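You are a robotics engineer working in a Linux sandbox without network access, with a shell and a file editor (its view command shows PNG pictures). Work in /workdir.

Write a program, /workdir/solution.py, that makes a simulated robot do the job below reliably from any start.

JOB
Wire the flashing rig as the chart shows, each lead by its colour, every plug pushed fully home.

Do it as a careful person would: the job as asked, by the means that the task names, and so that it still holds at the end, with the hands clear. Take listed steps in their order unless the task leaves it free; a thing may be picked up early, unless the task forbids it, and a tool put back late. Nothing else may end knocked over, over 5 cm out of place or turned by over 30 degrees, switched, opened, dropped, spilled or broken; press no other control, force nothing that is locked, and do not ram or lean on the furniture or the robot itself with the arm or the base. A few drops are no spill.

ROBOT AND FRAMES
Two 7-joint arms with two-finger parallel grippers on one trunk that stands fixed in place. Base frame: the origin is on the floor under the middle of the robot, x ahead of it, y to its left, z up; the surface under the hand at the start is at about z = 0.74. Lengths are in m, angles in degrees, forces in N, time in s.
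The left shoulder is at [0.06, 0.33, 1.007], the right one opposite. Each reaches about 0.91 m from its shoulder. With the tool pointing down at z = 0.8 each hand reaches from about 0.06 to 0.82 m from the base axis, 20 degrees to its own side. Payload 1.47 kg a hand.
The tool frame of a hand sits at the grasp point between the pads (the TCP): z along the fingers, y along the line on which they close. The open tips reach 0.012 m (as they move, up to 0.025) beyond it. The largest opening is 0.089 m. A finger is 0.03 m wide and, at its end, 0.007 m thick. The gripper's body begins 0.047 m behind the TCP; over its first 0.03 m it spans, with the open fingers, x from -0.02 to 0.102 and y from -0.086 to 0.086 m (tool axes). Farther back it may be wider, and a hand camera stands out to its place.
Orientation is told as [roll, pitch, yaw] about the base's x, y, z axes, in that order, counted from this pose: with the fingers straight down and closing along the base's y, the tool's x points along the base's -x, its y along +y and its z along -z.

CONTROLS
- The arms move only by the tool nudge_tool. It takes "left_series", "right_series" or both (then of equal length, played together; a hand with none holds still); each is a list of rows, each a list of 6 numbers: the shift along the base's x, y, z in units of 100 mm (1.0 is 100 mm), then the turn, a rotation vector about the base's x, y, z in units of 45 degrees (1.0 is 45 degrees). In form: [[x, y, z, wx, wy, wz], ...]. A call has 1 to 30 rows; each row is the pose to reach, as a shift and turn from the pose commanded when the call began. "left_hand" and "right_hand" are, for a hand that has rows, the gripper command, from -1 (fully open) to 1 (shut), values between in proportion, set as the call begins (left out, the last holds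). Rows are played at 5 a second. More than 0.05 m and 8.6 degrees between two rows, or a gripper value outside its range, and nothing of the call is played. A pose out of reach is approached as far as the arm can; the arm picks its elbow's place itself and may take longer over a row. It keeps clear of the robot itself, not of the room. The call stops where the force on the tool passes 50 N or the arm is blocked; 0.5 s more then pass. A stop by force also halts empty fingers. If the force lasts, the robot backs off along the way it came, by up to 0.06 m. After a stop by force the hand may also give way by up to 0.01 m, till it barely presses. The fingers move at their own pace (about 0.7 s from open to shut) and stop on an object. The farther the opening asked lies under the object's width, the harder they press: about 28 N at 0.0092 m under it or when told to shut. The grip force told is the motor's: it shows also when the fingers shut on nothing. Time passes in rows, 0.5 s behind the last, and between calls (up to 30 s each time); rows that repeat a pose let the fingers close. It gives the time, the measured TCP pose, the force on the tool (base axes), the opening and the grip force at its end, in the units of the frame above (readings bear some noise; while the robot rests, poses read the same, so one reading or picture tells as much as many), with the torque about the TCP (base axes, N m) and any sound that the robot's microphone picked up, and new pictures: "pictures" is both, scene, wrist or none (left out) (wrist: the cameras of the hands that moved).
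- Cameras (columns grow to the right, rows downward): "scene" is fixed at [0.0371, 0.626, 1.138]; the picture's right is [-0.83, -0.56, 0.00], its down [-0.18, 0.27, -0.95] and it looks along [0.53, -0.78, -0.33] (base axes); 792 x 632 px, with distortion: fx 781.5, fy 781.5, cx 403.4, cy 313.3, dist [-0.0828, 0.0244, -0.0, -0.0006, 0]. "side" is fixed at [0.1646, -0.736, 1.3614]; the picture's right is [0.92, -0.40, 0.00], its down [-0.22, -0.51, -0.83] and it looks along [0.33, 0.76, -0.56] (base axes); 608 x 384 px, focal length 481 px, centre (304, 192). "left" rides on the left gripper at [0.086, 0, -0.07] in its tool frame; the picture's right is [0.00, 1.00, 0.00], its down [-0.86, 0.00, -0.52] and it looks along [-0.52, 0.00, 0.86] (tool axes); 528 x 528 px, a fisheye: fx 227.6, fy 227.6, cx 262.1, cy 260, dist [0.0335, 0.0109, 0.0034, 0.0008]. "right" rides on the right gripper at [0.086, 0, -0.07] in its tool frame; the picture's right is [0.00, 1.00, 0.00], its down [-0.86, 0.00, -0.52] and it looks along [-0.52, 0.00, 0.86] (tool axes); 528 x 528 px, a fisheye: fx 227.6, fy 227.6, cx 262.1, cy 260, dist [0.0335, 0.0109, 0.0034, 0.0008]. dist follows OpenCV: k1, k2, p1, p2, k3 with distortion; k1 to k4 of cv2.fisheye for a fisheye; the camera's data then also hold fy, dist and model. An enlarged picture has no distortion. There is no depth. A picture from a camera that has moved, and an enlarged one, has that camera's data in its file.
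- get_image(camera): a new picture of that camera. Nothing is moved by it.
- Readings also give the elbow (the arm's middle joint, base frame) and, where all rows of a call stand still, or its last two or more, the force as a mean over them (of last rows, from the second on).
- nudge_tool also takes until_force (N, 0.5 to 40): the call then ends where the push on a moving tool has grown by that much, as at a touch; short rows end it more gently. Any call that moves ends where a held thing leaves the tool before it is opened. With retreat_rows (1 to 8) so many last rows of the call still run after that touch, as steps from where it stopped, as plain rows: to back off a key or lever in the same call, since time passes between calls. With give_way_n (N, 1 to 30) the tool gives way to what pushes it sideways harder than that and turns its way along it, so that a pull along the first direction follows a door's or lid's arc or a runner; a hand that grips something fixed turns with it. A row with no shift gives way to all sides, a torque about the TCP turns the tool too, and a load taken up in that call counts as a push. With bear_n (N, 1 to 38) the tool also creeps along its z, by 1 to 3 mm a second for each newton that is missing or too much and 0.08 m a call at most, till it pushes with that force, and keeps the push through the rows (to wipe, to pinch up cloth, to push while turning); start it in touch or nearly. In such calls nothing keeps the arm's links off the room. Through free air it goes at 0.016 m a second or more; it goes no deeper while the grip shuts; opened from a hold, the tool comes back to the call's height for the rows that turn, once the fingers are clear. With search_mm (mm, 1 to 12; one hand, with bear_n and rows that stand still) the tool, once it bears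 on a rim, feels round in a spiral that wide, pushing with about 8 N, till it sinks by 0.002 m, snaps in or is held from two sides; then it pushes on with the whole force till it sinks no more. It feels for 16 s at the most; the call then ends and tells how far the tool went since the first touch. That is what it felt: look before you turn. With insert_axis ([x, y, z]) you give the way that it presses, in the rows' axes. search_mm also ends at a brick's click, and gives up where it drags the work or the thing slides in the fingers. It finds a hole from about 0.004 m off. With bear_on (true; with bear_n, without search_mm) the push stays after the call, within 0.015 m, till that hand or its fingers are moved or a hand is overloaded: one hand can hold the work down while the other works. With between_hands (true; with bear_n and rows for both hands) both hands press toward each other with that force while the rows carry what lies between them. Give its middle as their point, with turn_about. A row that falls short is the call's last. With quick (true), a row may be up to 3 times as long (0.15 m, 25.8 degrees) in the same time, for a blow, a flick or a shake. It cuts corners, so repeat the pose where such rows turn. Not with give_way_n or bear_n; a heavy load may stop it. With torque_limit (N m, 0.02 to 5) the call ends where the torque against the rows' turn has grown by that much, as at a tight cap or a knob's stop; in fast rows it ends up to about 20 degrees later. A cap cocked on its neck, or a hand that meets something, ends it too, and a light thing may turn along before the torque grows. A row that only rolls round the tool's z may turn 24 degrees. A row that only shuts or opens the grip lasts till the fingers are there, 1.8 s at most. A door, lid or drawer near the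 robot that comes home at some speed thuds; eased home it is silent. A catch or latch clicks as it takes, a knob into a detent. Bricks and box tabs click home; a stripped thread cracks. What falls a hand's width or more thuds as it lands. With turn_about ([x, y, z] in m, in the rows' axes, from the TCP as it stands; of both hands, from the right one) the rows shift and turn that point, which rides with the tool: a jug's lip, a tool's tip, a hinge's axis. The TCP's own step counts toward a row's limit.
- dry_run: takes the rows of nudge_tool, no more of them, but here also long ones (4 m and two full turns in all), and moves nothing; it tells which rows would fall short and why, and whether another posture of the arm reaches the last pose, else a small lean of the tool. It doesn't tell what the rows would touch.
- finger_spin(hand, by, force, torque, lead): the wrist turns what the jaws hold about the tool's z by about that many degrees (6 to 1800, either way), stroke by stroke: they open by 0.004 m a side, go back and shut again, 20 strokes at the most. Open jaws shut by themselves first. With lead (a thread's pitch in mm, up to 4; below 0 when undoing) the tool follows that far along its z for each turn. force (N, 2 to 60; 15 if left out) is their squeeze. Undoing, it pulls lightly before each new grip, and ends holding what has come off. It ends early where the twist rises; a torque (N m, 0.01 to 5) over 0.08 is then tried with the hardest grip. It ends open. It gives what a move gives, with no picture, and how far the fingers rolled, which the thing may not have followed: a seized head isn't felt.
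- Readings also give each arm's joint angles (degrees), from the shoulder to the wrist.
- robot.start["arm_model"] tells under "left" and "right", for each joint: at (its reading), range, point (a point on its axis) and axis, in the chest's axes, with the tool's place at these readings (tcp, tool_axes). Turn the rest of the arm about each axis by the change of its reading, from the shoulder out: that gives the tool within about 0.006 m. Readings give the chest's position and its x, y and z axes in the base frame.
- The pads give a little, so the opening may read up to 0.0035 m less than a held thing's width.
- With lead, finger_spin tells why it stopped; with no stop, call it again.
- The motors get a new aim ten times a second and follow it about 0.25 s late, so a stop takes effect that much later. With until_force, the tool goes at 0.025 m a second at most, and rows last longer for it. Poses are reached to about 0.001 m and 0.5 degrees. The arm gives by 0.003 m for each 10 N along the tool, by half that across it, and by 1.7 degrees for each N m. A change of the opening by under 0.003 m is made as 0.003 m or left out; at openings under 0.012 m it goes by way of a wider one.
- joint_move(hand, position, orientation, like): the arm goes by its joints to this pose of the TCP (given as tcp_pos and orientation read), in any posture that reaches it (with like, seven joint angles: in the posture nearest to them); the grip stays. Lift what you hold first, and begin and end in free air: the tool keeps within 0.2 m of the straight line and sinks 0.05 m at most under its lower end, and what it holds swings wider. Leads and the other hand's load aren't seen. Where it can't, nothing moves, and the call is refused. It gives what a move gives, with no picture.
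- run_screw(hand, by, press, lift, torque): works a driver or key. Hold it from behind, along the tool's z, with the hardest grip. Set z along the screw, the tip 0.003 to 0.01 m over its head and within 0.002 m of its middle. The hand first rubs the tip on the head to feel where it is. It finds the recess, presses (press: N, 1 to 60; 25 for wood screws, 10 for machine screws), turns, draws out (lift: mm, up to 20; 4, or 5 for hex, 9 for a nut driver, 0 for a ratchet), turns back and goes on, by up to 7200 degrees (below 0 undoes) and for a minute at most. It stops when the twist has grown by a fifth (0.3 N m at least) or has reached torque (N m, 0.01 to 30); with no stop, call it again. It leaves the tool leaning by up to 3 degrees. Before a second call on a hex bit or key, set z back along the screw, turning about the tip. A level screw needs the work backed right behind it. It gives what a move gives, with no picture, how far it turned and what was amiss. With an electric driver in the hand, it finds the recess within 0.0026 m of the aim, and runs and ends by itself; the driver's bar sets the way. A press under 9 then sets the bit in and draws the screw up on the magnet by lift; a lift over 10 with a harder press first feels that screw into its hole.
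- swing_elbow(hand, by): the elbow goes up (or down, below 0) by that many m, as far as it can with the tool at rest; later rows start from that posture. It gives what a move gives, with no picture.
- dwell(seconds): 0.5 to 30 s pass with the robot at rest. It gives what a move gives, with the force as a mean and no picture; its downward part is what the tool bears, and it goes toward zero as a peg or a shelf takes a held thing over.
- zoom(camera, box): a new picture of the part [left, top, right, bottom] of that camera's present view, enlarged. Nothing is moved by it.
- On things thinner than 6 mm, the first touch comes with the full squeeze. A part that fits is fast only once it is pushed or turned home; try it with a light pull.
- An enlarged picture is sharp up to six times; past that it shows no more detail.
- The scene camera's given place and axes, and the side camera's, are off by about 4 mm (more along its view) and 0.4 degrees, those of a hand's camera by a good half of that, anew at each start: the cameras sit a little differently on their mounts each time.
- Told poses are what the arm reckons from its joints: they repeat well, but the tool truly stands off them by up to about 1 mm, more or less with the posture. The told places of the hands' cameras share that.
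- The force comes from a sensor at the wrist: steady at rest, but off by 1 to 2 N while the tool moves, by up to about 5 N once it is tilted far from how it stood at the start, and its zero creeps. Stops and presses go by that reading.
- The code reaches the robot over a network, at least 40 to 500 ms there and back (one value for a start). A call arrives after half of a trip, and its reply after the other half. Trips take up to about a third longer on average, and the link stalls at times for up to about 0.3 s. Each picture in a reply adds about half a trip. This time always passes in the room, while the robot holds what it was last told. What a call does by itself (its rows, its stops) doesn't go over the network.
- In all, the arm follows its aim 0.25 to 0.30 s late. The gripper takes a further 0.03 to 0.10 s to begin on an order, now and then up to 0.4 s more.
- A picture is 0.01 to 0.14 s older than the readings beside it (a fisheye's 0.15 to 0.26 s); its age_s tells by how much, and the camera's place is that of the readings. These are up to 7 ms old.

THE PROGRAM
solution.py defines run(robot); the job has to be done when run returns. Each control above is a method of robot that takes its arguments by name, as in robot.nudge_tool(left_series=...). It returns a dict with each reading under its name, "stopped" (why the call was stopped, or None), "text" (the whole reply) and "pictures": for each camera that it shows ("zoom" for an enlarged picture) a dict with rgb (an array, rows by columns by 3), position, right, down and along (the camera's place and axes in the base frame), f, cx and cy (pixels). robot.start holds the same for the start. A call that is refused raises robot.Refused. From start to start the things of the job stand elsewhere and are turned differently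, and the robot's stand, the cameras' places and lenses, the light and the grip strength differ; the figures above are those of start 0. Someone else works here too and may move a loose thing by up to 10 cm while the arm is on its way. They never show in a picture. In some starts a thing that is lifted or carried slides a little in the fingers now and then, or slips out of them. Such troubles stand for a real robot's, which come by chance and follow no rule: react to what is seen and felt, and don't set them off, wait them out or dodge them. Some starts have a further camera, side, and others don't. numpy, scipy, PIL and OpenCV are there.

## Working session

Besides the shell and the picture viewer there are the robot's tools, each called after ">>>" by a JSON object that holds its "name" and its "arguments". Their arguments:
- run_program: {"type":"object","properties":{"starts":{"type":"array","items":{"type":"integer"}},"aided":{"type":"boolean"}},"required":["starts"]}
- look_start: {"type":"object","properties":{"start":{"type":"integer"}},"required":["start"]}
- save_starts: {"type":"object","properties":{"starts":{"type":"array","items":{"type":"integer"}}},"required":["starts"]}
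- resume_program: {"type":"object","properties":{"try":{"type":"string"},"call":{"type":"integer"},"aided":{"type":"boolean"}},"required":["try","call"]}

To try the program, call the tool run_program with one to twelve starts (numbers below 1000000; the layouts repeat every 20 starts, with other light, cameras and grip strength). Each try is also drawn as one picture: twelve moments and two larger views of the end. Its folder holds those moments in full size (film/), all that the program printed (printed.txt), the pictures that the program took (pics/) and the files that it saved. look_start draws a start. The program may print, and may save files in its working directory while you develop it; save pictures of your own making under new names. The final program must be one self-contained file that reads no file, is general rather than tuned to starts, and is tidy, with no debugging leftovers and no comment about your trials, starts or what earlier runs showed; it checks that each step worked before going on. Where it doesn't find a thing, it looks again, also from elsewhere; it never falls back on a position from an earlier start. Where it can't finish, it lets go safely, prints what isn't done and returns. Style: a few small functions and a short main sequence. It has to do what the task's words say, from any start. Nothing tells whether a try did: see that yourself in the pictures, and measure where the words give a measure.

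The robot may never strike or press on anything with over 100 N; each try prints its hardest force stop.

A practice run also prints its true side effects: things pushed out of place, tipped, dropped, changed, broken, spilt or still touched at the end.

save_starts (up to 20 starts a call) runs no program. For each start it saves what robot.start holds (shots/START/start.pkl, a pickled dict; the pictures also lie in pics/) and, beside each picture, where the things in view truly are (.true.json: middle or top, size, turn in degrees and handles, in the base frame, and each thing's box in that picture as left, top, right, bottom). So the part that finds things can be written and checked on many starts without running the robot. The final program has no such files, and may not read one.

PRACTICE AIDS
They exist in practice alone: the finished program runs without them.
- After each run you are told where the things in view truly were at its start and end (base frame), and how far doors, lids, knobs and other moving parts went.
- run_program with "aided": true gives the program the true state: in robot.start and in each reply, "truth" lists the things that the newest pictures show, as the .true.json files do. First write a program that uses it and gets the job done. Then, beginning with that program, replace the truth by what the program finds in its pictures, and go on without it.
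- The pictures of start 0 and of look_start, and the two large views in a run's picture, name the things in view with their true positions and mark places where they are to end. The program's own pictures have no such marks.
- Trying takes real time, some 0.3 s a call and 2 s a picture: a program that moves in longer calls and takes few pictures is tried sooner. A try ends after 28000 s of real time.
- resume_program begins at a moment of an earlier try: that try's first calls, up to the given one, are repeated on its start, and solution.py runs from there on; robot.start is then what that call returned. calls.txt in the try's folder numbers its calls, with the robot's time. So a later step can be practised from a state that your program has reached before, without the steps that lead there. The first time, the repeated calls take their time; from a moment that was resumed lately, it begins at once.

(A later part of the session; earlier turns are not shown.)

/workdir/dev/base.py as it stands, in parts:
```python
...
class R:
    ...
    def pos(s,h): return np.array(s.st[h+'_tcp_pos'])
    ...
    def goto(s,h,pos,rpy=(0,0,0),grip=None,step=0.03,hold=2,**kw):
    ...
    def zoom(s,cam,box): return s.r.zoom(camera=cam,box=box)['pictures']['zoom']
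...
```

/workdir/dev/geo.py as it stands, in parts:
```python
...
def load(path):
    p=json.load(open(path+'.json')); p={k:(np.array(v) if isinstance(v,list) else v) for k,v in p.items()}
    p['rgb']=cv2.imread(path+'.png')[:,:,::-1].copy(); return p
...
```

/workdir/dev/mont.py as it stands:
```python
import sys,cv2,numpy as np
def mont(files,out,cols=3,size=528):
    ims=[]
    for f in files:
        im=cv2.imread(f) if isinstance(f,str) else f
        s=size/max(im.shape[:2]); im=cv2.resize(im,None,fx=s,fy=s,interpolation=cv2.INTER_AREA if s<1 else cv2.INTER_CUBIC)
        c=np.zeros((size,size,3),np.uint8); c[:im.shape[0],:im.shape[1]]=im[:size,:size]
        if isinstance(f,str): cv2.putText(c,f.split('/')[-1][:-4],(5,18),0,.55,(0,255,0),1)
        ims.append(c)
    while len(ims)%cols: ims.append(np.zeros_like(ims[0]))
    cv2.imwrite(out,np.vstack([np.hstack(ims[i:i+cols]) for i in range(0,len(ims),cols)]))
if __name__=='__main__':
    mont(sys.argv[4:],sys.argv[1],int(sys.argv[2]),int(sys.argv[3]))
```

>>> {"name": "resume_program", "arguments": {"try": "006_start0", "call": 9}}

```text
start 0: the program ran to its end; ended at 84 s after 51 calls; force stops 0; side effects: fr red lead a is still touched; picture: runs/012_start0/film.png
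truly, at the start (base frame, m): red lead middle [0.383, 0.135, 0.749]; red plug middle [0.48, 0.181, 0.752], turned -90.0 degrees; red plug middle [0.48, 0.089, 0.752], turned -90.0 degrees; black lead middle [0.384, -0.005, 0.749]; black plug middle [0.48, 0.041, 0.752], turned -90.0 degrees; black plug middle [0.48, -0.051, 0.752], turned -90.0 degrees; yellow lead middle [0.384, -0.145, 0.749]; yellow plug middle [0.48, -0.099, 0.752], turned -90.0 degrees; yellow plug middle [0.48, -0.191, 0.752], turned -90.0 degrees; white lead middle [0.384, -0.285, 0.749]; white plug middle [0.478, -0.239, 0.751], turned -90.0 degrees; white plug middle [0.478, -0.331, 0.751], turned -90.0 degrees; bench supply middle [0.592, 0.13, 0.785], turned -90.0 degrees; board jig middle [0.592, -0.038, 0.778], turned -90.0 degrees; brown work mat middle [0.48, -0.075, 0.747], turned -90.0 degrees; service box middle [0.592, -0.19, 0.774], turned -90.0 degrees
truly, at the end (base frame, m): red lead middle [0.402, 0.121, 0.755]; red plug middle [0.513, 0.131, 0.772], turned -90.0 degrees; red plug middle [0.48, 0.088, 0.752], turned -83.0 degrees; black lead middle [0.384, -0.005, 0.749]; black plug middle [0.48, 0.041, 0.752], turned -90.0 degrees; black plug middle [0.48, -0.051, 0.752], turned -90.0 degrees; yellow lead middle [0.384, -0.145, 0.749]; yellow plug middle [0.48, -0.099, 0.752], turned -90.0 degrees; yellow plug middle [0.48, -0.191, 0.752], turned -90.0 degrees; white lead middle [0.384, -0.285, 0.749]; white plug middle [0.478, -0.239, 0.751], turned -90.0 degrees; white plug middle [0.478, -0.331, 0.751], turned -90.0 degrees; bench supply middle [0.592, 0.13, 0.785], turned -90.0 degrees; board jig middle [0.592, -0.038, 0.778], turned -90.0 degrees; brown work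 mat middle [0.48, -0.075, 0.747], turned -90.0 degrees; service box middle [0.592, -0.19, 0.774], turned -90.0 degrees
start [ 0.   0.7 -2.7] end [ 2.8  0.9 -2.5] F=[-0.4, -0.1, -0.3] STOP
start [ 0.1  0.7 -1.6] end [ 3.6  0.5 -1.7] F=[-0.1, -0.1, 0.0] STOP
start [ 0.6  1.2 -1.9] end [ 3.6  0.7 -1.5] F=[-0.3, -0.2, 0.3] STOP
start [-0.2  0.8 -1.2] end [ 6.3  0.1 -0.7] F=[-0.6, -0.4, 0.1] STOP
start [1.1 0.2 0.1] end [ 6.5  0.3 -0.4] F=[-0.3, -0.1, 0.2] STOP
start [0.3 1.  1.4] end [3.4 0.8 0.6] F=[-1.5, 0.0, -0.5] STOP
start [0.2 0.8 1. ] end [ 5.8  0.2 -0.4] F=[1.2, -0.3, -0.6] STOP
start [0.3 1.3 2.1] end [3.6 0.7 0.3] F=[-0.3, 0.2, 0.0] STOP
start [ 0.  -2.  -0.9] end [ 3.2 -1.6 -1.2] F=[-0.3, 0.5, 0.2] STOP
start [ 0.1 -1.6 -1.2] end [ 3.6 -0.8 -1.3] F=[0.1, 0.1, 0.2] STOP
start [-0.7 -0.3  0.1] end [ 6.3  0.1 -0.8] F=[-0.2, 0.1, -0.6] STOP
start [ 0.4 -0.3  0. ] end [ 6.8  0.  -0.7] F=[0.6, -0.2, -0.8] STOP
start [-0.1  0.4 -0.9] end [ 6.2  0.3 -0.7] F=[-3.4, -0.3, 0.8] 
start [-0.8  1.1 -1. ] end [ 6.   0.4 -0.8] F=[-0.6, -0.2, 0.2] STOP
start [-0.3  2.4 -1. ] end [ 4.5  0.6 -0.5] F=[0.2, -0.9, 0.3] STOP
start [0.3 2.4 0.1] end [ 4.1  1.  -0.7] F=[0.0, -0.5, 0.2] STOP
start [-0.5  3.   0.2] end [ 5.2  0.2 -0.7] F=[0.8, -0.5, -0.1] STOP
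```

```bash
cd /workdir; fs=($(ls runs/008_start4/pics/*_zoom.png)); python3 dev/mont.py tmp/m.png 4 400 ${fs[18]} ${fs[19]} ${fs[21]} ${fs[22]}
cat dev/base.py - > solution.py <<'EOF'
import cv2
LIKE=[90,-45,-75,135,-55,68,-130]
def proj(p,X):
    X=np.asarray(X,float)-p['position']; x,y,z=X@p['right'],X@p['down'],X@p['along']
    r=np.hypot(x,y)+1e-12; t=np.arctan2(r,z); k=p['dist']; s=t*(1+k[0]*t**2+k[1]*t**4+k[2]*t**6+k[3]*t**8)/r
    return np.array([p['f']*x*s+p['cx'],p['fy']*y*s+p['cy']])
def run(robot):
    r=R(robot); log=[]; known={}
    def note(st):
        cur={}
        for t in st.get('truth',[]): cur.setdefault(t['name'],[]).append(t)
        known.update(cur)
    note(robot.start)
    def shot(h,tag,X=None,half=50,box=None):
        if box is None:
            p=dict(robot.start['pictures'][h]); Q=Rot.from_euler('xyz',r.st[h+'_orientation'],degrees=True).as_matrix()@np.diag([-1,1,-1.])
            p['position']=r.pos(h)+Q@[0.086,0,-0.07]; p['right']=Q@[0,1,0]; p['down']=Q@[-0.856,0,-0.517]; p['along']=Q@[-0.517,0,0.856]
            c=proj(p,X).round().astype(int); box=[int(c[0]-half),int(c[1]-half),int(c[0]+half),int(c[1]+half)]
        z=robot.zoom(camera=h,box=box); note(z)
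        pic=z['pictures']['zoom']; pic['rgb']=cv2.imencode('.png',pic['rgb'])[1]
        log.append(dict(tag=tag,hand=h,pic=pic,pos=r.pos(h),ori=r.st[h+'_orientation'],X=X,known=dict(known),joints=r.st[h+'_joint angles']))
    for h,s in (('left',1),('right',-1)):
        try: r.st=robot.joint_move(hand=h,position=[0.39,0.3*s,1.0],orientation=[0,0,0],like=LIKE)
        except robot.Refused as e: print('refused',e)
        print(h,r.st[h+'_joint angles'],r.st[h+'_elbow'],r.st['time_s'])
    for h,s in (('left',1),('right',-1)):
        r.goto(h,(0.39,0.19*s,0.98),pictures='wrist'); note(r.st)
        shot(h,'survey',box=[142,110,382,350])
    S={}
    for name,box,off in (('sP','bench supply',0),('sM','bench supply',-.042),('jM','board jig',.056),('jP','board jig',.012),('jD','board jig',-.05),('bJ','service box',.024),('bH','service box',-.024),('cT','mini computer',0)):
        if box not in known: continue
        b=known[box][0]; by=np.radians(b['yaw']+90); n=np.array([np.cos(by),np.sin(by),0]); s=np.array([-n[1],n[0],0])
        X=np.array(b['centre'])-n*0.05+s*off; X[2]=0.772; S[name]=X
    for h,o,names,cols in (('left','right',['sP','sM','jM','jP'],['red','black']),('right','left',['jD','bJ','bH','cT'],['yellow','white'])):
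        q=r.pos(o); r.goto(o,(q[0],q[1],0.98)); r.goto(o,(0.39,0.45 if o=='left' else -0.45,1.0))
        names=[n for n in names if n in S]
        X=S[names[0]]; r.goto(h,X+[-0.06,0,0.12])
        for d,rpy in (((-.045,0,.045),(0,0,0)),((-.11,0,.05),(0,0,0)),((-.04,0,.10),(0,0,0)),((-.05,0,.06),(0,0,25)),((-.05,0,.06),(0,0,-25)),((-.05,0,.07),(0,12,0)),((-.05,0,.07),(0,-12,0))):
            r.goto(h,X+d,rpy); shot(h,'cal '+names[0],X)
        for n in names:
            r.goto(h,S[n]+[-.045,0,.045]); shot(h,'sock '+n,S[n])
        for c in cols:
            ps=known[c+' plug']; M=np.mean([p['centre'] for p in ps],0)
            r.goto(h,M+[0,0,0.15]); shot(h,'lead '+c,M,half=120)
            p=ps[0]; r.goto(h,np.array(p['centre'])+[0.02,0,0.085]); shot(h,'plug '+c,np.array(p['centre']),half=55)
        print(h,r.st[h+'_joint angles'],r.st[h+'_elbow'],r.st['time_s'])
    pickle.dump(log,open('log.pkl','wb'))
EOF
```

```text
(no output)
```

View /workdir/tmp/m.png

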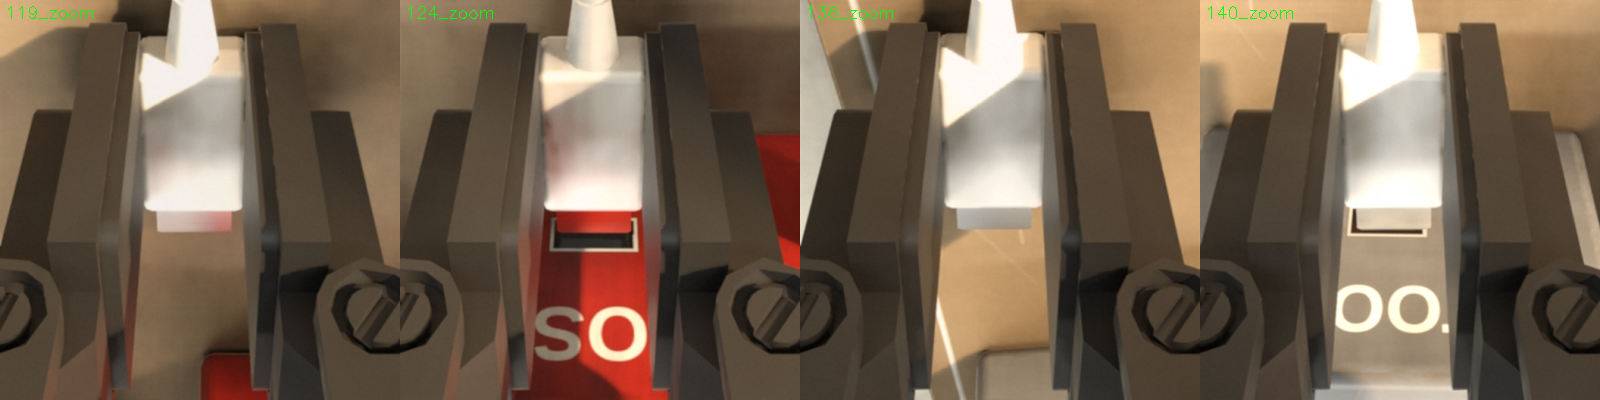

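>>> {"name": "run_program", "arguments": {"starts": [2,4,8,10,13], "aided": true}}

```text
start 2: the program ran to its end; ended at 82 s after 72 calls; force stops 0; side effects: none; picture: runs/013_start2/film.png
truly, at the start (base frame, m): red lead middle [0.329, 0.131, 0.749]; red plug middle [0.426, 0.177, 0.752], turned -90.0 degrees; red plug middle [0.426, 0.085, 0.752], turned -90.0 degrees; black lead middle [0.329, -0.009, 0.749]; black plug middle [0.426, 0.037, 0.752], turned -90.0 degrees; black plug middle [0.426, -0.055, 0.752], turned -90.0 degrees; yellow lead middle [0.329, -0.149, 0.749]; yellow plug middle [0.425, -0.103, 0.752], turned -90.0 degrees; yellow plug middle [0.425, -0.195, 0.752], turned -90.0 degrees; white lead middle [0.329, -0.289, 0.749]; white plug middle [0.423, -0.243, 0.751], turned -90.0 degrees; white plug middle [0.423, -0.335, 0.751], turned -90.0 degrees; bench supply middle [0.538, 0.126, 0.785], turned -90.0 degrees; board jig middle [0.538, -0.042, 0.778], turned -90.0 degrees; brown work mat middle [0.426, -0.079, 0.747], turned -90.0 degrees; service box middle [0.538, -0.194, 0.774], turned -90.0 degrees
truly, at the end (base frame, m): red lead middle [0.329, 0.131, 0.749]; red plug middle [0.426, 0.177, 0.752], turned -90.0 degrees; red plug middle [0.426, 0.085, 0.752], turned -90.0 degrees; black lead middle [0.329, -0.009, 0.749]; black plug middle [0.426, 0.037, 0.752], turned -90.0 degrees; black plug middle [0.426, -0.055, 0.752], turned -90.0 degrees; yellow lead middle [0.329, -0.149, 0.749]; yellow plug middle [0.425, -0.103, 0.752], turned -90.0 degrees; yellow plug middle [0.425, -0.195, 0.752], turned -90.0 degrees; white lead middle [0.329, -0.289, 0.749]; white plug middle [0.423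, -0.243, 0.751], turned -90.0 degrees; white plug middle [0.423, -0.335, 0.751], turned -90.0 degrees; service box middle [0.538, -0.194, 0.774], turned -90.0 degrees; mini computer middle [0.538, -0.307, 0.774], turned -90.0 degrees; brown work mat middle [0.426, -0.079, 0.747], turned -90.0 degrees; board jig middle [0.538, -0.042, 0.778], turned -90.0 degrees
left [72.1, -50.2, -49.5, 135.5, -35.9, 83.9, -140.0] [0.036, 0.536, 1.2209] 1.8
right [72.1, -50.2, -49.5, 135.4, -35.9, 84.0, -140.2] [0.036, -0.536, 1.221] 3.2
left [91.6, 23.4, -56.9, 122.6, 26.9, 47.4, -162.1] [0.1, 0.186, 1.265] 42.6
right [97.1, -18.4, -84.8, 142.2, -27.6, 42.9, -146.6] [0.123, -0.4111, 1.2868] 81.9

start 4: the program ran to its end; ended at 98 s after 72 calls; force stops 0; side effects: none; picture: runs/013_start4/film.png
truly, at the start (base frame, m): red lead middle [0.289, 0.122, 0.749]; red plug middle [0.386, 0.166, 0.752], turned -91.0 degrees; red plug middle [0.384, 0.074, 0.752], turned -91.0 degrees; black lead middle [0.286, -0.019, 0.749]; black plug middle [0.383, 0.026, 0.752], turned -91.0 degrees; black plug middle [0.381, -0.066, 0.752], turned -91.0 degrees; yellow lead middle [0.283, -0.158, 0.749]; yellow plug middle [0.38, -0.114, 0.752], turned -91.0 degrees; yellow plug middle [0.378, -0.206, 0.752], turned -91.0 degrees; white lead middle [0.281, -0.299, 0.749]; white plug middle [0.375, -0.254, 0.751], turned -91.0 degrees; white plug middle [0.374, -0.346, 0.751], turned -91.0 degrees; mini computer middle [0.489, -0.32, 0.774], turned -91.0 degrees; service box middle [0.491, -0.207, 0.774], turned -91.0 degrees; bench supply middle [0.497, 0.113, 0.785], turned -91.0 degrees; board jig middle [0.494, -0.055, 0.778], turned -91.0 degrees
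truly, at the end (base frame, m): red lead middle [0.289, 0.122, 0.749]; red plug middle [0.386, 0.166, 0.752], turned -91.0 degrees; red plug middle [0.384, 0.074, 0.752], turned -91.0 degrees; black lead middle [0.286, -0.019, 0.749]; black plug middle [0.383, 0.026, 0.752], turned -91.0 degrees; black plug middle [0.381, -0.066, 0.752], turned -91.0 degrees; yellow lead middle [0.283, -0.158, 0.749]; yellow plug middle [0.38, -0.114, 0.752], turned -91.0 degrees; yellow plug middle [0.378, -0.206, 0.752], turned -91.0 degrees; white lead middle [0.281, -0.299, 0.749]; white plug middle [0.375, -0.254, 0.751], turned -91.0 degrees; white plug middle [0.374, -0.346, 0.751], turned -91.0 degrees; service box middle [0.491, -0.207, 0.774], turned -91.0 degrees; mini computer middle [0.489, -0.32, 0.774], turned -91.0 degrees; brown work mat middle [0.381, -0.09, 0.747], turned -91.0 degrees; board jig middle [0.494, -0.055, 0.778], turned -91.0 degrees
left [72.2, -50.4, -49.6, 135.6, -36.0, 83.9, -140.0] [0.0359, 0.5369, 1.2199] 1.8
right [72.1, -50.2, -49.3, 135.5, -35.9, 84.0, -140.1] [0.0349, -0.5358, 1.2209] 3.0
left [157.7, -21.3, -114.4, 128.3, -27.3, 46.0, -118.5] [0.1951, 0.334, 1.272] 50.2
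right [78.2, -25.9, -67.8, 151.0, -34.5, 45.0, -141.2] [0.085, -0.448, 1.2789] 97.0

start 8: the program ran to its end; ended at 86 s after 72 calls; force stops 0; side effects: none; picture: runs/013_start8/film.png
truly, at the start (base frame, m): red lead middle [0.437, 0.235, 0.749]; red plug middle [0.534, 0.281, 0.752], turned -90.0 degrees; red plug middle [0.534, 0.189, 0.752], turned -90.0 degrees; black lead middle [0.438, 0.095, 0.749]; black plug middle [0.534, 0.141, 0.752], turned -90.0 degrees; black plug middle [0.534, 0.049, 0.752], turned -90.0 degrees; yellow lead middle [0.438, -0.045, 0.749]; yellow plug middle [0.534, 0.001, 0.752], turned -90.0 degrees; yellow plug middle [0.534, -0.091, 0.752], turned -90.0 degrees; white lead middle [0.438, -0.185, 0.749]; white plug middle [0.532, -0.139, 0.751], turned -90.0 degrees; white plug middle [0.532, -0.231, 0.751], turned -90.0 degrees; service box middle [0.646, -0.09, 0.774], turned -90.0 degrees; mini computer middle [0.646, -0.203, 0.774], turned -90.0 degrees; brown work mat middle [0.534, 0.025, 0.747], turned -90.0 degrees; board jig middle [0.646, 0.062, 0.778], turned -90.0 degrees
truly, at the end (base frame, m): red lead middle [0.437, 0.235, 0.749]; red plug middle [0.534, 0.281, 0.752], turned -90.0 degrees; red plug middle [0.534, 0.189, 0.752], turned -90.0 degrees; black lead middle [0.438, 0.095, 0.749]; black plug middle [0.534, 0.141, 0.752], turned -90.0 degrees; black plug middle [0.534, 0.049, 0.752], turned -90.0 degrees; yellow lead middle [0.438, -0.045, 0.749]; yellow plug middle [0.534, 0.001, 0.752], turned -90.0 degrees; yellow plug middle [0.534, -0.091, 0.752], turned -90.0 degrees; white lead middle [0.438, -0.185, 0.749]; white plug middle [0.532, -0.139, 0.751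], turned -90.0 degrees; white plug middle [0.532, -0.231, 0.751], turned -90.0 degrees; service box middle [0.646, -0.09, 0.774], turned -90.0 degrees; mini computer middle [0.646, -0.203, 0.774], turned -90.0 degrees; brown work mat middle [0.534, 0.025, 0.747], turned -90.0 degrees; board jig middle [0.646, 0.062, 0.778], turned -90.0 degrees
left [72.1, -50.6, -49.5, 135.7, -36.1, 83.8, -140.3] [0.0351, 0.5369, 1.219] 1.4
right [72.2, -50.3, -49.5, 135.6, -36.1, 83.9, -140.2] [0.036, -0.536, 1.22] 3.4
left [147.4, -37.5, -118.8, 110.8, -40.0, 56.3, -132.4] [0.2519, 0.3981, 1.224] 44.7
right [143.8, -43.0, -112.6, 110.2, -46.4, 60.4, -128.2] [0.2619, -0.418, 1.208] 85.5

start 10: the program ran to its end; ended at 82 s after 72 calls; force stops 0; side effects: none; picture: runs/013_start10/film.png
truly, at the start (base frame, m): red lead middle [0.283, 0.285, 0.749]; red plug middle [0.38, 0.331, 0.752], turned -90.0 degrees; red plug middle [0.38, 0.239, 0.752], turned -90.0 degrees; black lead middle [0.284, 0.145, 0.749]; black plug middle [0.38, 0.191, 0.752], turned -90.0 degrees; black plug middle [0.38, 0.099, 0.752], turned -90.0 degrees; yellow lead middle [0.283, 0.005, 0.749]; yellow plug middle [0.379, 0.051, 0.752], turned -90.0 degrees; yellow plug middle [0.379, -0.041, 0.752], turned -90.0 degrees; white lead middle [0.284, -0.135, 0.749]; white plug middle [0.378, -0.089, 0.751], turned -90.0 degrees; white plug middle [0.378, -0.181, 0.751], turned -90.0 degrees; service box middle [0.492, -0.04, 0.774], turned -90.0 degrees; mini computer middle [0.492, -0.153, 0.774], turned -90.0 degrees; board jig middle [0.492, 0.112, 0.778], turned -90.0 degrees; brown work mat middle [0.38, 0.075, 0.747], turned -90.0 degrees
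truly, at the end (base frame, m): red lead middle [0.283, 0.285, 0.749]; red plug middle [0.38, 0.331, 0.752], turned -90.0 degrees; red plug middle [0.38, 0.239, 0.752], turned -90.0 degrees; black lead middle [0.284, 0.145, 0.749]; black plug middle [0.38, 0.191, 0.752], turned -90.0 degrees; black plug middle [0.38, 0.099, 0.752], turned -90.0 degrees; yellow lead middle [0.283, 0.005, 0.749]; yellow plug middle [0.379, 0.051, 0.752], turned -90.0 degrees; yellow plug middle [0.379, -0.041, 0.752], turned -90.0 degrees; white lead middle [0.284, -0.135, 0.749]; white plug middle [0.378, -0.089, 0.751], turned -90.0 degrees; white plug middle [0.378, -0.181, 0.751], turned -90.0 degrees; service box middle [0.492, -0.04, 0.774], turned -90.0 degrees; mini computer middle [0.492, -0.153, 0.774], turned -90.0 degrees; brown work mat middle [0.38, 0.075, 0.747], turned -90.0 degrees; board jig middle [0.492, 0.112, 0.778], turned -90.0 degrees
left [72.2, -50.2, -49.5, 135.5, -36.0, 83.9, -140.2] [0.0359, 0.5359, 1.2211] 1.2
right [72.3, -50.4, -49.5, 135.5, -36.0, 84.0, -139.9] [0.036, -0.537, 1.2199] 3.0
left [99.4, -27.9, -78.1, 145.8, -38.3, 47.6, -129.0] [0.1319, 0.4469, 1.271] 42.2
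right [143.3, -6.6, -107.9, 138.4, -9.5, 40.0, -137.1] [0.13, -0.3199, 1.296] 81.4

start 13: the program ran to its end; ended at 107 s after 72 calls; force stops 0; side effects: none; picture: runs/013_start13/film.png
truly, at the start (base frame, m): red lead middle [0.283, 0.335, 0.749]; red plug middle [0.38, 0.381, 0.752], turned -90.0 degrees; red plug middle [0.38, 0.289, 0.752], turned -90.0 degrees; black lead middle [0.284, 0.195, 0.749]; black plug middle [0.38, 0.241, 0.752], turned -90.0 degrees; black plug middle [0.38, 0.149, 0.752], turned -90.0 degrees; yellow lead middle [0.283, 0.055, 0.749]; yellow plug middle [0.379, 0.101, 0.752], turned -90.0 degrees; yellow plug middle [0.379, 0.009, 0.752], turned -90.0 degrees; white lead middle [0.284, -0.085, 0.749]; white plug middle [0.377, -0.039, 0.751], turned -90.0 degrees; white plug middle [0.377, -0.131, 0.751], turned -90.0 degrees; service box middle [0.492, 0.01, 0.774], turned -90.0 degrees; mini computer middle [0.492, -0.103, 0.774], turned -90.0 degrees; bench supply middle [0.492, 0.33, 0.785], turned -90.0 degrees; wiring chart middle [0.683, 0.07, 0.873], turned -91.0 degrees
truly, at the end (base frame, m): red lead middle [0.283, 0.335, 0.749]; red plug middle [0.38, 0.381, 0.752], turned -90.0 degrees; red plug middle [0.38, 0.289, 0.752], turned -90.0 degrees; black lead middle [0.284, 0.195, 0.749]; black plug middle [0.38, 0.241, 0.752], turned -90.0 degrees; black plug middle [0.38, 0.149, 0.752], turned -90.0 degrees; yellow lead middle [0.283, 0.055, 0.749]; yellow plug middle [0.379, 0.101, 0.752], turned -90.0 degrees; yellow plug middle [0.379, 0.009, 0.752], turned -90.0 degrees; white lead middle [0.284, -0.085, 0.749]; white plug middle [0.377, -0.039, 0.751], turned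 -90.0 degrees; white plug middle [0.377, -0.131, 0.751], turned -90.0 degrees; service box middle [0.492, 0.01, 0.774], turned -90.0 degrees; mini computer middle [0.492, -0.103, 0.774], turned -90.0 degrees; brown work mat middle [0.38, 0.125, 0.747], turned -90.0 degrees; board jig middle [0.492, 0.162, 0.778], turned -90.0 degrees
left [71.6, -49.6, -49.2, 135.5, -35.4, 83.5, -140.7] [0.034, 0.5331, 1.223] 6.4
right [72.2, -50.3, -49.6, 135.6, -35.9, 83.9, -140.2] [0.036, -0.5359, 1.2197] 8.6
left [90.0, -35.7, -76.5, 148.1, -46.3, 52.1, -130.7] [0.1109, 0.491, 1.252] 58.1
right [106.0, 16.5, -66.0, 131.9, 22.4, 43.0, -155.6] [0.0769, -0.217, 1.2821] 106.3
```

```bash
cd /workdir; cat > dev/data.py <<'EOF'
import pickle,cv2,numpy as np
def loadlog(path):
    L=pickle.load(open(path,'rb'))
    for e in L:
        if 'pic' in e and e['pic']['rgb'].ndim<3: e['pic']['rgb']=cv2.imdecode(e['pic']['rgb'],1)
    return L
EOF
cat > tmp/v.py <<'EOF'
import sys; sys.path.insert(0,'dev')
from data import *; from mont import mont
ims=[]
for s in (4,10,2):
    L=loadlog(f'runs/013_start{s}/log.pkl')
    pick=[e for e in L if e['tag'] in('survey',)]+[e for e in L if e['tag'] in ('sock jM','sock cT','lead black','plug white')]
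    ims+=[e['pic']['rgb'][:,:,::-1].copy() for e in pick]
mont(ims,'tmp/m.png',6,264)
EOF
python3 tmp/v.py
```

```text
(no output)
```

View /workdir/tmp/m.png

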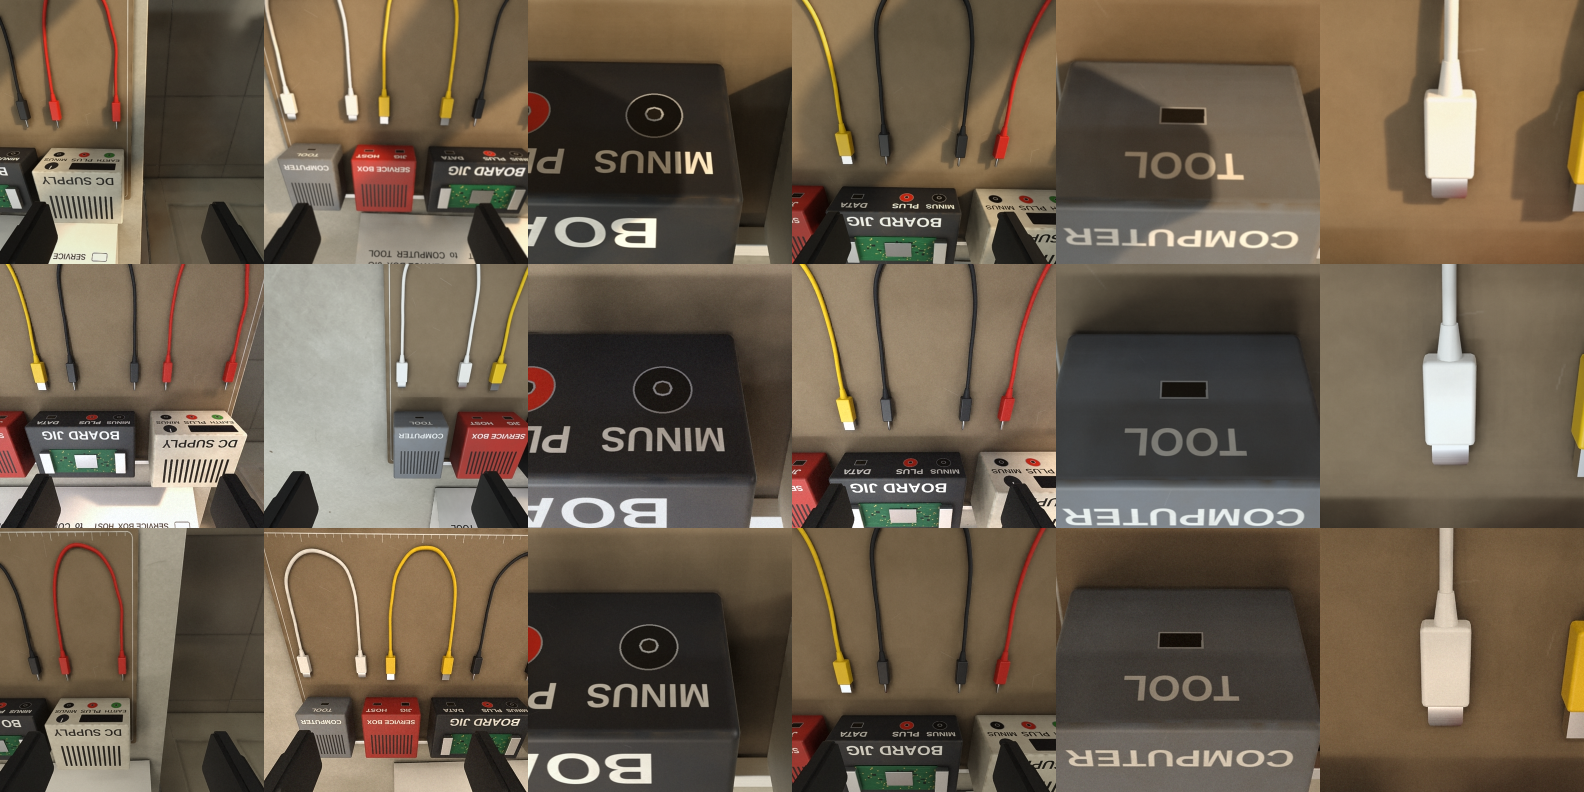

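```bash
cd /workdir; cat > dev/vis.py <<'EOF'
from collections import namedtuple
from functools import lru_cache
import cv2, numpy as np
from PIL import Image, ImageDraw, ImageFont
from scipy.optimize import least_squares, minimize
from scipy.spatial.transform import Rotation

MM=0.001
UP=np.array([0.,0.,1.])
Socket=namedtuple('Socket','box label letters face ring hole')
CREAM,DARK,RED,GREY=(175,165,140),(36,35,34),(145,35,26),(88,90,92)
SOCKETS={
 'sP':Socket('DC SUPPLY','PLUS',(33,9.3),CREAM,RED,None),
 'sM':Socket('DC SUPPLY','MINUS',(35.5,7.8),CREAM,(24,22,20),None),
 'jM':Socket('BOARD JIG','MINUS',(35.5,7.8),DARK,(24,22,20),None),
 'jP':Socket('BOARD JIG','PLUS',(33,9.3),DARK,RED,None),
 'jD':Socket('BOARD JIG','DATA',(34,9.3),DARK,None,(13,9.4)),
 'bJ':Socket('SERVICE BOX','JIG',(19.5,9.3),RED,None,(13,9.4)),
 'bH':Socket('SERVICE BOX','HOST',(34,9.3),RED,None,(13,5.6)),
 'cT':Socket('COMPUTER','TOOL',(34,9.3),GREY,None,(13,5.6)),
}
def axes(yaw):
    c,s=np.cos(np.radians(yaw)),np.sin(np.radians(yaw))
    return np.array([c,s,0.]),np.array([-s,c,0.])
class View:
    def __init__(s,pic,R=None,eye=None):
        s.rgb=pic['rgb']; s.eye=pic['position'] if eye is None else eye
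        s.R=np.array([pic['right'],pic['down'],pic['along']]) if R is None else R
        s.P=np.array([[pic['f'],0,pic['cx']],[0,pic['f'],pic['cy']],[0,0,1]])@s.R
        s.log=np.log(s.rgb.astype(np.float32)+15)
    def patch(s,img,centre,u,v,size,res):
        w,h=2*round(size[0]/res),2*round(size[1]/res); u,v=u*res*MM/2,v*res*MM/2
        corner=centre-u*(w-1)/2-v*(h-1)/2
        H=s.P@np.column_stack([u,v,corner-s.eye])
        big=cv2.warpPerspective(img,H,(w,h),flags=cv2.INTER_LINEAR|cv2.WARP_INVERSE_MAP,borderMode=cv2.BORDER_REPLICATE)
        return cv2.resize(big,(w//2,h//2),interpolation=cv2.INTER_AREA)
    def at_height(s,X,z):
        return s.eye+(X-s.eye)*(z-s.eye[2])/(X[2]-s.eye[2])
def detail(img,res):
    return cv2.GaussianBlur(img,(0,0),0.7)-cv2.GaussianBlur(img,(0,0),3/res)
@lru_cache(None)
def socket_template(sock,res,labelled):
    k=10; im=Image.new('RGB',(60*k,80*k),sock.face); d=ImageDraw.Draw(im)
    def box(w,h): return [(30-w/2)*k,(40-h/2)*k,(30+w/2)*k-1,(40+h/2)*k-1]
    rim,hole=(125,120,112),(18,15,10)
    if sock.ring:
        for dia,col in ((18.5,rim),(17.2,sock.ring),(6.3,rim),(4.9,hole)): d.ellipse(box(dia,dia),col)
    else:
        w,h=sock.hole; d.rectangle(box(w+1.5,h+1.5),rim); d.rectangle(box(w,h),hole)
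    t=Image.new('L',(500,150)); ImageDraw.Draw(t).text((10,10),sock.label,255,ImageFont.load_default(100),stroke_width=3)
    w,h=sock.letters; t=t.crop(t.getbbox()).resize((round(w*k),round(h*k)))
    im.paste(hole if sock.face==CREAM else (175,168,150),(round((30-w/2)*k),round((40-18.3-h/2)*k)),t)
    img=np.log(np.float32(im)+15); img=cv2.resize(img,(round(60/res),round(80/res)),interpolation=cv2.INTER_AREA)
    img=detail(img,res)
    hw,top,bot=(19,25,11) if labelled else (11,11,11)
    c0,r0,r1=round((30-hw)/res),round((40-top)/res),round((40+bot)/res)
    return img[r0:r1,c0:img.shape[1]-c0],np.array([(img.shape[1]-1)/2-c0,(img.shape[0]-1)/2-r0])
def peak(m):
    _,best,_,(c,r)=cv2.minMaxLoc(m); at=np.array([c,r],float)
    for i,line,k in ((0,m[r],c),(1,m[:,c],r)):
        if 0<k<len(line)-1:
            a,b,e=line[k-1:k+2]; at[i]+=0.5*(a-e)/min(a-2*b+e,-1e-9)
    return best,at
def match_face(view,sock,centre,yaw,size,res,labelled=True):
    right=-axes(yaw)[1]; T,mid=socket_template(sock,res,labelled)
    img=detail(view.patch(view.log,centre,right,-UP,size,res),res)
    score,at=peak(cv2.matchTemplate(img,T,cv2.TM_CCOEFF_NORMED))
    u,v=(at+mid-(np.array(img.shape[1::-1])-1)/2)*res*MM
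    return score,centre+right*u-UP*v
def refine_socket(view,sock,X,yaw,z):
    for span in (6,2):
        X=view.at_height(X,z); ys=yaw+span*np.arange(-2,3)
        res=[match_face(view,sock,X,a,(52,66),0.4) for a in ys]
        score,at=peak(np.float32([[r[0] for r in res]])); yaw=np.interp(at[0],range(5),ys); X=res[round(at[0])][1]
    s2,X=match_face(view,sock,view.at_height(X,z),yaw,(30,30),0.2,False)
    return score,s2,view.at_height(X,z),yaw
EOF
cat > tmp/t1.py <<'EOF'
import sys,time; sys.path.insert(0,'dev')
from data import *; from vis import *; from mont import mont
np.set_printoptions(precision=2,suppress=True,linewidth=150)
ims=[]
for s in (2,4,8,10,13):
    L=loadlog(f'runs/013_start{s}/log.pkl'); print('start',s)
    for e in L:
        if not e['tag'].startswith(('sock','cal')): continue
        n=e['tag'].split()[1]; v=View(e['pic']); X0=e['X']
        t=time.time(); sc,X=match_face(v,SOCKETS[n],X0,0,(70,80),0.8)
        r=refine_socket(v,SOCKETS[n],X,0,0.772)
        if s in(2,4) and e['tag'][0]=='s' or r[0]<0.75 or abs(r[3])>2: print(e['tag'],e['ori'],round(sc,2),round(r[0],2),round(r[1],2),(r[2]-X0)*1000,round(r[3],1),round(time.time()-t,2))
        if s==2 and e['tag'][0]=='s':
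            a=detail(v.patch(v.log,r[2]+UP*0.007,-axes(r[3])[1],-UP,(60,56),0.2),0.2)[50:230,55:245]; T=socket_template(SOCKETS[n],0.2,True)[0]
            ims.append(np.vstack([a,T,a-T])[:,:,::-1]*100+128)
cv2.imwrite('tmp/m.png',np.hstack(ims).clip(0,255).astype(np.uint8))
EOF
python3 tmp/t1.py
```

```text
start 2
sock sP [0.0, 0.0, -0.1] 0.9 0.83 0.87 [-1.85 -2.48  0.  ] 0.2 0.07
sock sM [0.0, 0.0, -0.1] 0.86 0.78 0.87 [-1.55 -0.54  0.  ] -1.5 0.09
sock jM [0.0, 0.0, -0.1] 0.8 0.75 0.87 [-1.4  -3.49  0.  ] -1.6 0.09
sock jP [0.0, 0.0, -0.1] 0.9 0.86 0.89 [-1.53 -1.5   0.  ] 0.1 0.08
cal jD [-0.3, -0.1, 0.0] 0.79 0.49 0.53 [-4.01 -2.93  0.  ] -1.1 0.09
cal jD [-0.1, 0.2, 0.0] 0.79 0.5 0.54 [-5.57 -3.32  0.  ] -1.8 0.06
cal jD [0.0, 0.2, 0.0] 0.77 0.59 0.71 [-3.14 -3.58  0.  ] -0.3 0.06
cal jD [0.1, -0.6, 25.0] 0.74 0.54 0.63 [-2.64 -3.29  0.  ] -4.4 0.06
cal jD [0.2, 0.2, -24.9] 0.84 0.6 0.68 [-4.32 -1.96  0.  ] 3.7 0.06
cal jD [0.1, 12.1, -0.1] 0.78 0.57 0.7 [-3.82 -2.67  0.  ] -0.5 0.06
cal jD [-0.3, -12.1, 0.0] 0.74 0.52 0.61 [-2.99 -2.7   0.  ] -1.1 0.06
sock jD [0.1, 0.1, -0.1] 0.77 0.48 0.53 [-3.86 -2.65  0.  ] -0.8 0.06
sock bJ [0.1, 0.1, -0.1] 0.86 0.68 0.69 [-4.14 -2.65  0.  ] -2.5 0.09
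sock bH [0.0, 0.0, 0.3] 0.92 0.69 0.88 [-4.27 -2.92  0.  ] -2.4 0.1
sock cT [-0.1, -0.1, -0.1] 0.91 0.77 0.94 [-4.38 -2.67  0.  ] 0.0 0.1
start 4
cal sP [0.1, 0.1, -0.2] 0.8 0.62 0.73 [-2.74 -1.2   0.  ] -1.2 0.07
cal sP [0.4, 0.0, -0.1] 0.8 0.64 0.74 [-3.61 -1.2   0.  ] -1.3 0.07
cal sP [-0.2, -0.2, 0.3] 0.8 0.69 0.78 [-1.72 -1.36  0.  ] -1.3 0.07
cal sP [0.0, 0.2, 24.9] 0.79 0.69 0.78 [-1.78 -1.73  0.  ] -3.6 0.06
cal sP [0.0, 0.2, -25.0] 0.83 0.66 0.76 [-3.14 -0.39  0.  ] 0.5 0.07
cal sP [-0.2, 11.8, -0.2] 0.79 0.69 0.77 [-2.07 -1.55  0.  ] -1.1 0.06
cal sP [0.2, -12.2, 0.3] 0.82 0.61 0.73 [-3.19 -1.1   0.  ] -1.4 0.06
sock sP [-0.1, 0.1, -0.1] 0.81 0.61 0.72 [-3.08 -1.31  0.  ] -1.3 0.06
sock sM [-0.1, 0.1, -0.1] 0.78 0.56 0.7 [-3.34  0.73  0.  ] -3.7 0.06
sock jM [0.0, 0.2, 0.1] 0.75 0.48 0.55 [-3.44 -2.38  0.  ] -3.9 0.07
sock jP [0.0, -0.3, 0.1] 0.84 0.61 0.62 [-3.66 -0.28  0.  ] -1.5 0.06
cal jD [-0.1, 0.1, -0.3] 0.82 0.63 0.74 [-4.19 -1.16  0.  ] -1.7 0.07
cal jD [0.0, 0.0, 0.2] 0.83 0.62 0.72 [-5.22 -0.98  0.  ] -3.9 0.06
cal jD [0.0, 0.1, 0.2] 0.85 0.71 0.79 [-3.66 -0.98  0.  ] -1.6 0.06
cal jD [-0.2, 0.0, 24.8] 0.81 0.68 0.78 [-3.15 -1.89  0.  ] -3.7 0.06
cal jD [0.0, -0.1, -25.1] 0.83 0.68 0.78 [-4.19  0.05  0.  ] 1.2 0.07
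cal jD [0.2, 12.2, -0.1] 0.85 0.7 0.79 [-3.63 -1.03  0.  ] -1.6 0.06
cal jD [0.0, -12.2, 0.2] 0.85 0.63 0.75 [-4.51 -0.86  0.  ] -2.1 0.06
sock jD [-0.2, -0.1, 0.2] 0.81 0.62 0.74 [-4.22 -1.18  0.  ] -1.8 0.06
sock bJ [0.1, 0.2, -0.2] 0.87 0.76 0.78 [-3.42 -0.78  0.  ] -2.9 0.07
sock bH [0.1, 0.1, -0.2] 0.88 0.84 0.89 [-3.55 -0.71  0.  ] -2.6 0.06
sock cT [0.0, 0.1, 0.3] 0.88 0.81 0.91 [-3.63 -0.63  0.  ] -0.9 0.06
start 8
start 10
start 13
cal sP [0.0, -0.4, 0.1] 0.75 0.59 0.73 [-1.83  0.82  0.  ] -0.1 0.07
cal sP [0.0, 0.1, 0.1] 0.8 0.61 0.74 [-2.87  1.19  0.  ] -0.0 0.06
cal sP [0.0, 0.2, 0.1] 0.78 0.67 0.76 [-0.92  1.03  0.  ] -0.1 0.06
cal sP [0.0, -0.1, 24.8] 0.79 0.64 0.77 [-2.    0.11  0.  ] -2.7 0.06
cal sP [-0.1, -0.2, -24.9] 0.74 0.64 0.76 [-1.33  1.24  0.  ] 1.8 0.06
cal sP [0.2, 12.0, -0.1] 0.76 0.65 0.76 [-1.64  0.84  0.  ] -0.1 0.06
cal sP [-0.2, -11.7, -0.1] 0.75 0.61 0.74 [-1.49  0.59  0.  ] 0.2 0.06
sock sP [0.3, -0.3, -0.1] 0.75 0.59 0.74 [-1.89  0.81  0.  ] -0.0 0.06
sock sM [0.0, 0.1, -0.1] 0.74 0.59 0.72 [-1.95  2.67  0.  ] -2.0 0.06
sock jM [-0.2, -0.1, 0.3] 0.72 0.47 0.51 [-2.37 -0.62  0.  ] -1.1 0.06
sock jP [0.1, 0.2, -0.1] 0.82 0.6 0.63 [-2.55  1.26  0.  ] -0.2 0.06
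cal jD [0.3, -0.1, 0.0] 0.7 0.59 0.67 [-0.25 -1.34  0.  ] -0.3 0.06
cal jD [-0.3, -0.1, 0.0] 0.7 0.6 0.66 [-0.97 -1.34  0.  ] -0.9 0.06
cal jD [0.2, 0.1, 0.0] 0.76 0.69 0.79 [ 0.3  -1.56  0.  ] -0.0 0.06
cal jD [0.2, -0.1, 25.0] 0.7 0.66 0.73 [ 0.74 -1.08  0.  ] -2.6 0.07
cal jD [0.0, 0.2, -25.0] 0.71 0.68 0.76 [-0.73 -1.24  0.  ] 2.7 0.07
cal jD [-0.2, 12.1, -0.2] 0.75 0.66 0.77 [-0.17 -1.48  0.  ] 0.2 0.06
cal jD [0.1, -12.1, 0.1] 0.72 0.62 0.72 [ 0.07 -1.45  0.  ] 0.2 0.06
sock jD [-0.3, -0.2, 0.2] 0.69 0.59 0.65 [-0.51 -1.24  0.  ] -0.8 0.06
sock bJ [0.1, 0.1, -0.3] 0.77 0.73 0.79 [-0.21 -1.3   0.  ] -1.7 0.06
```

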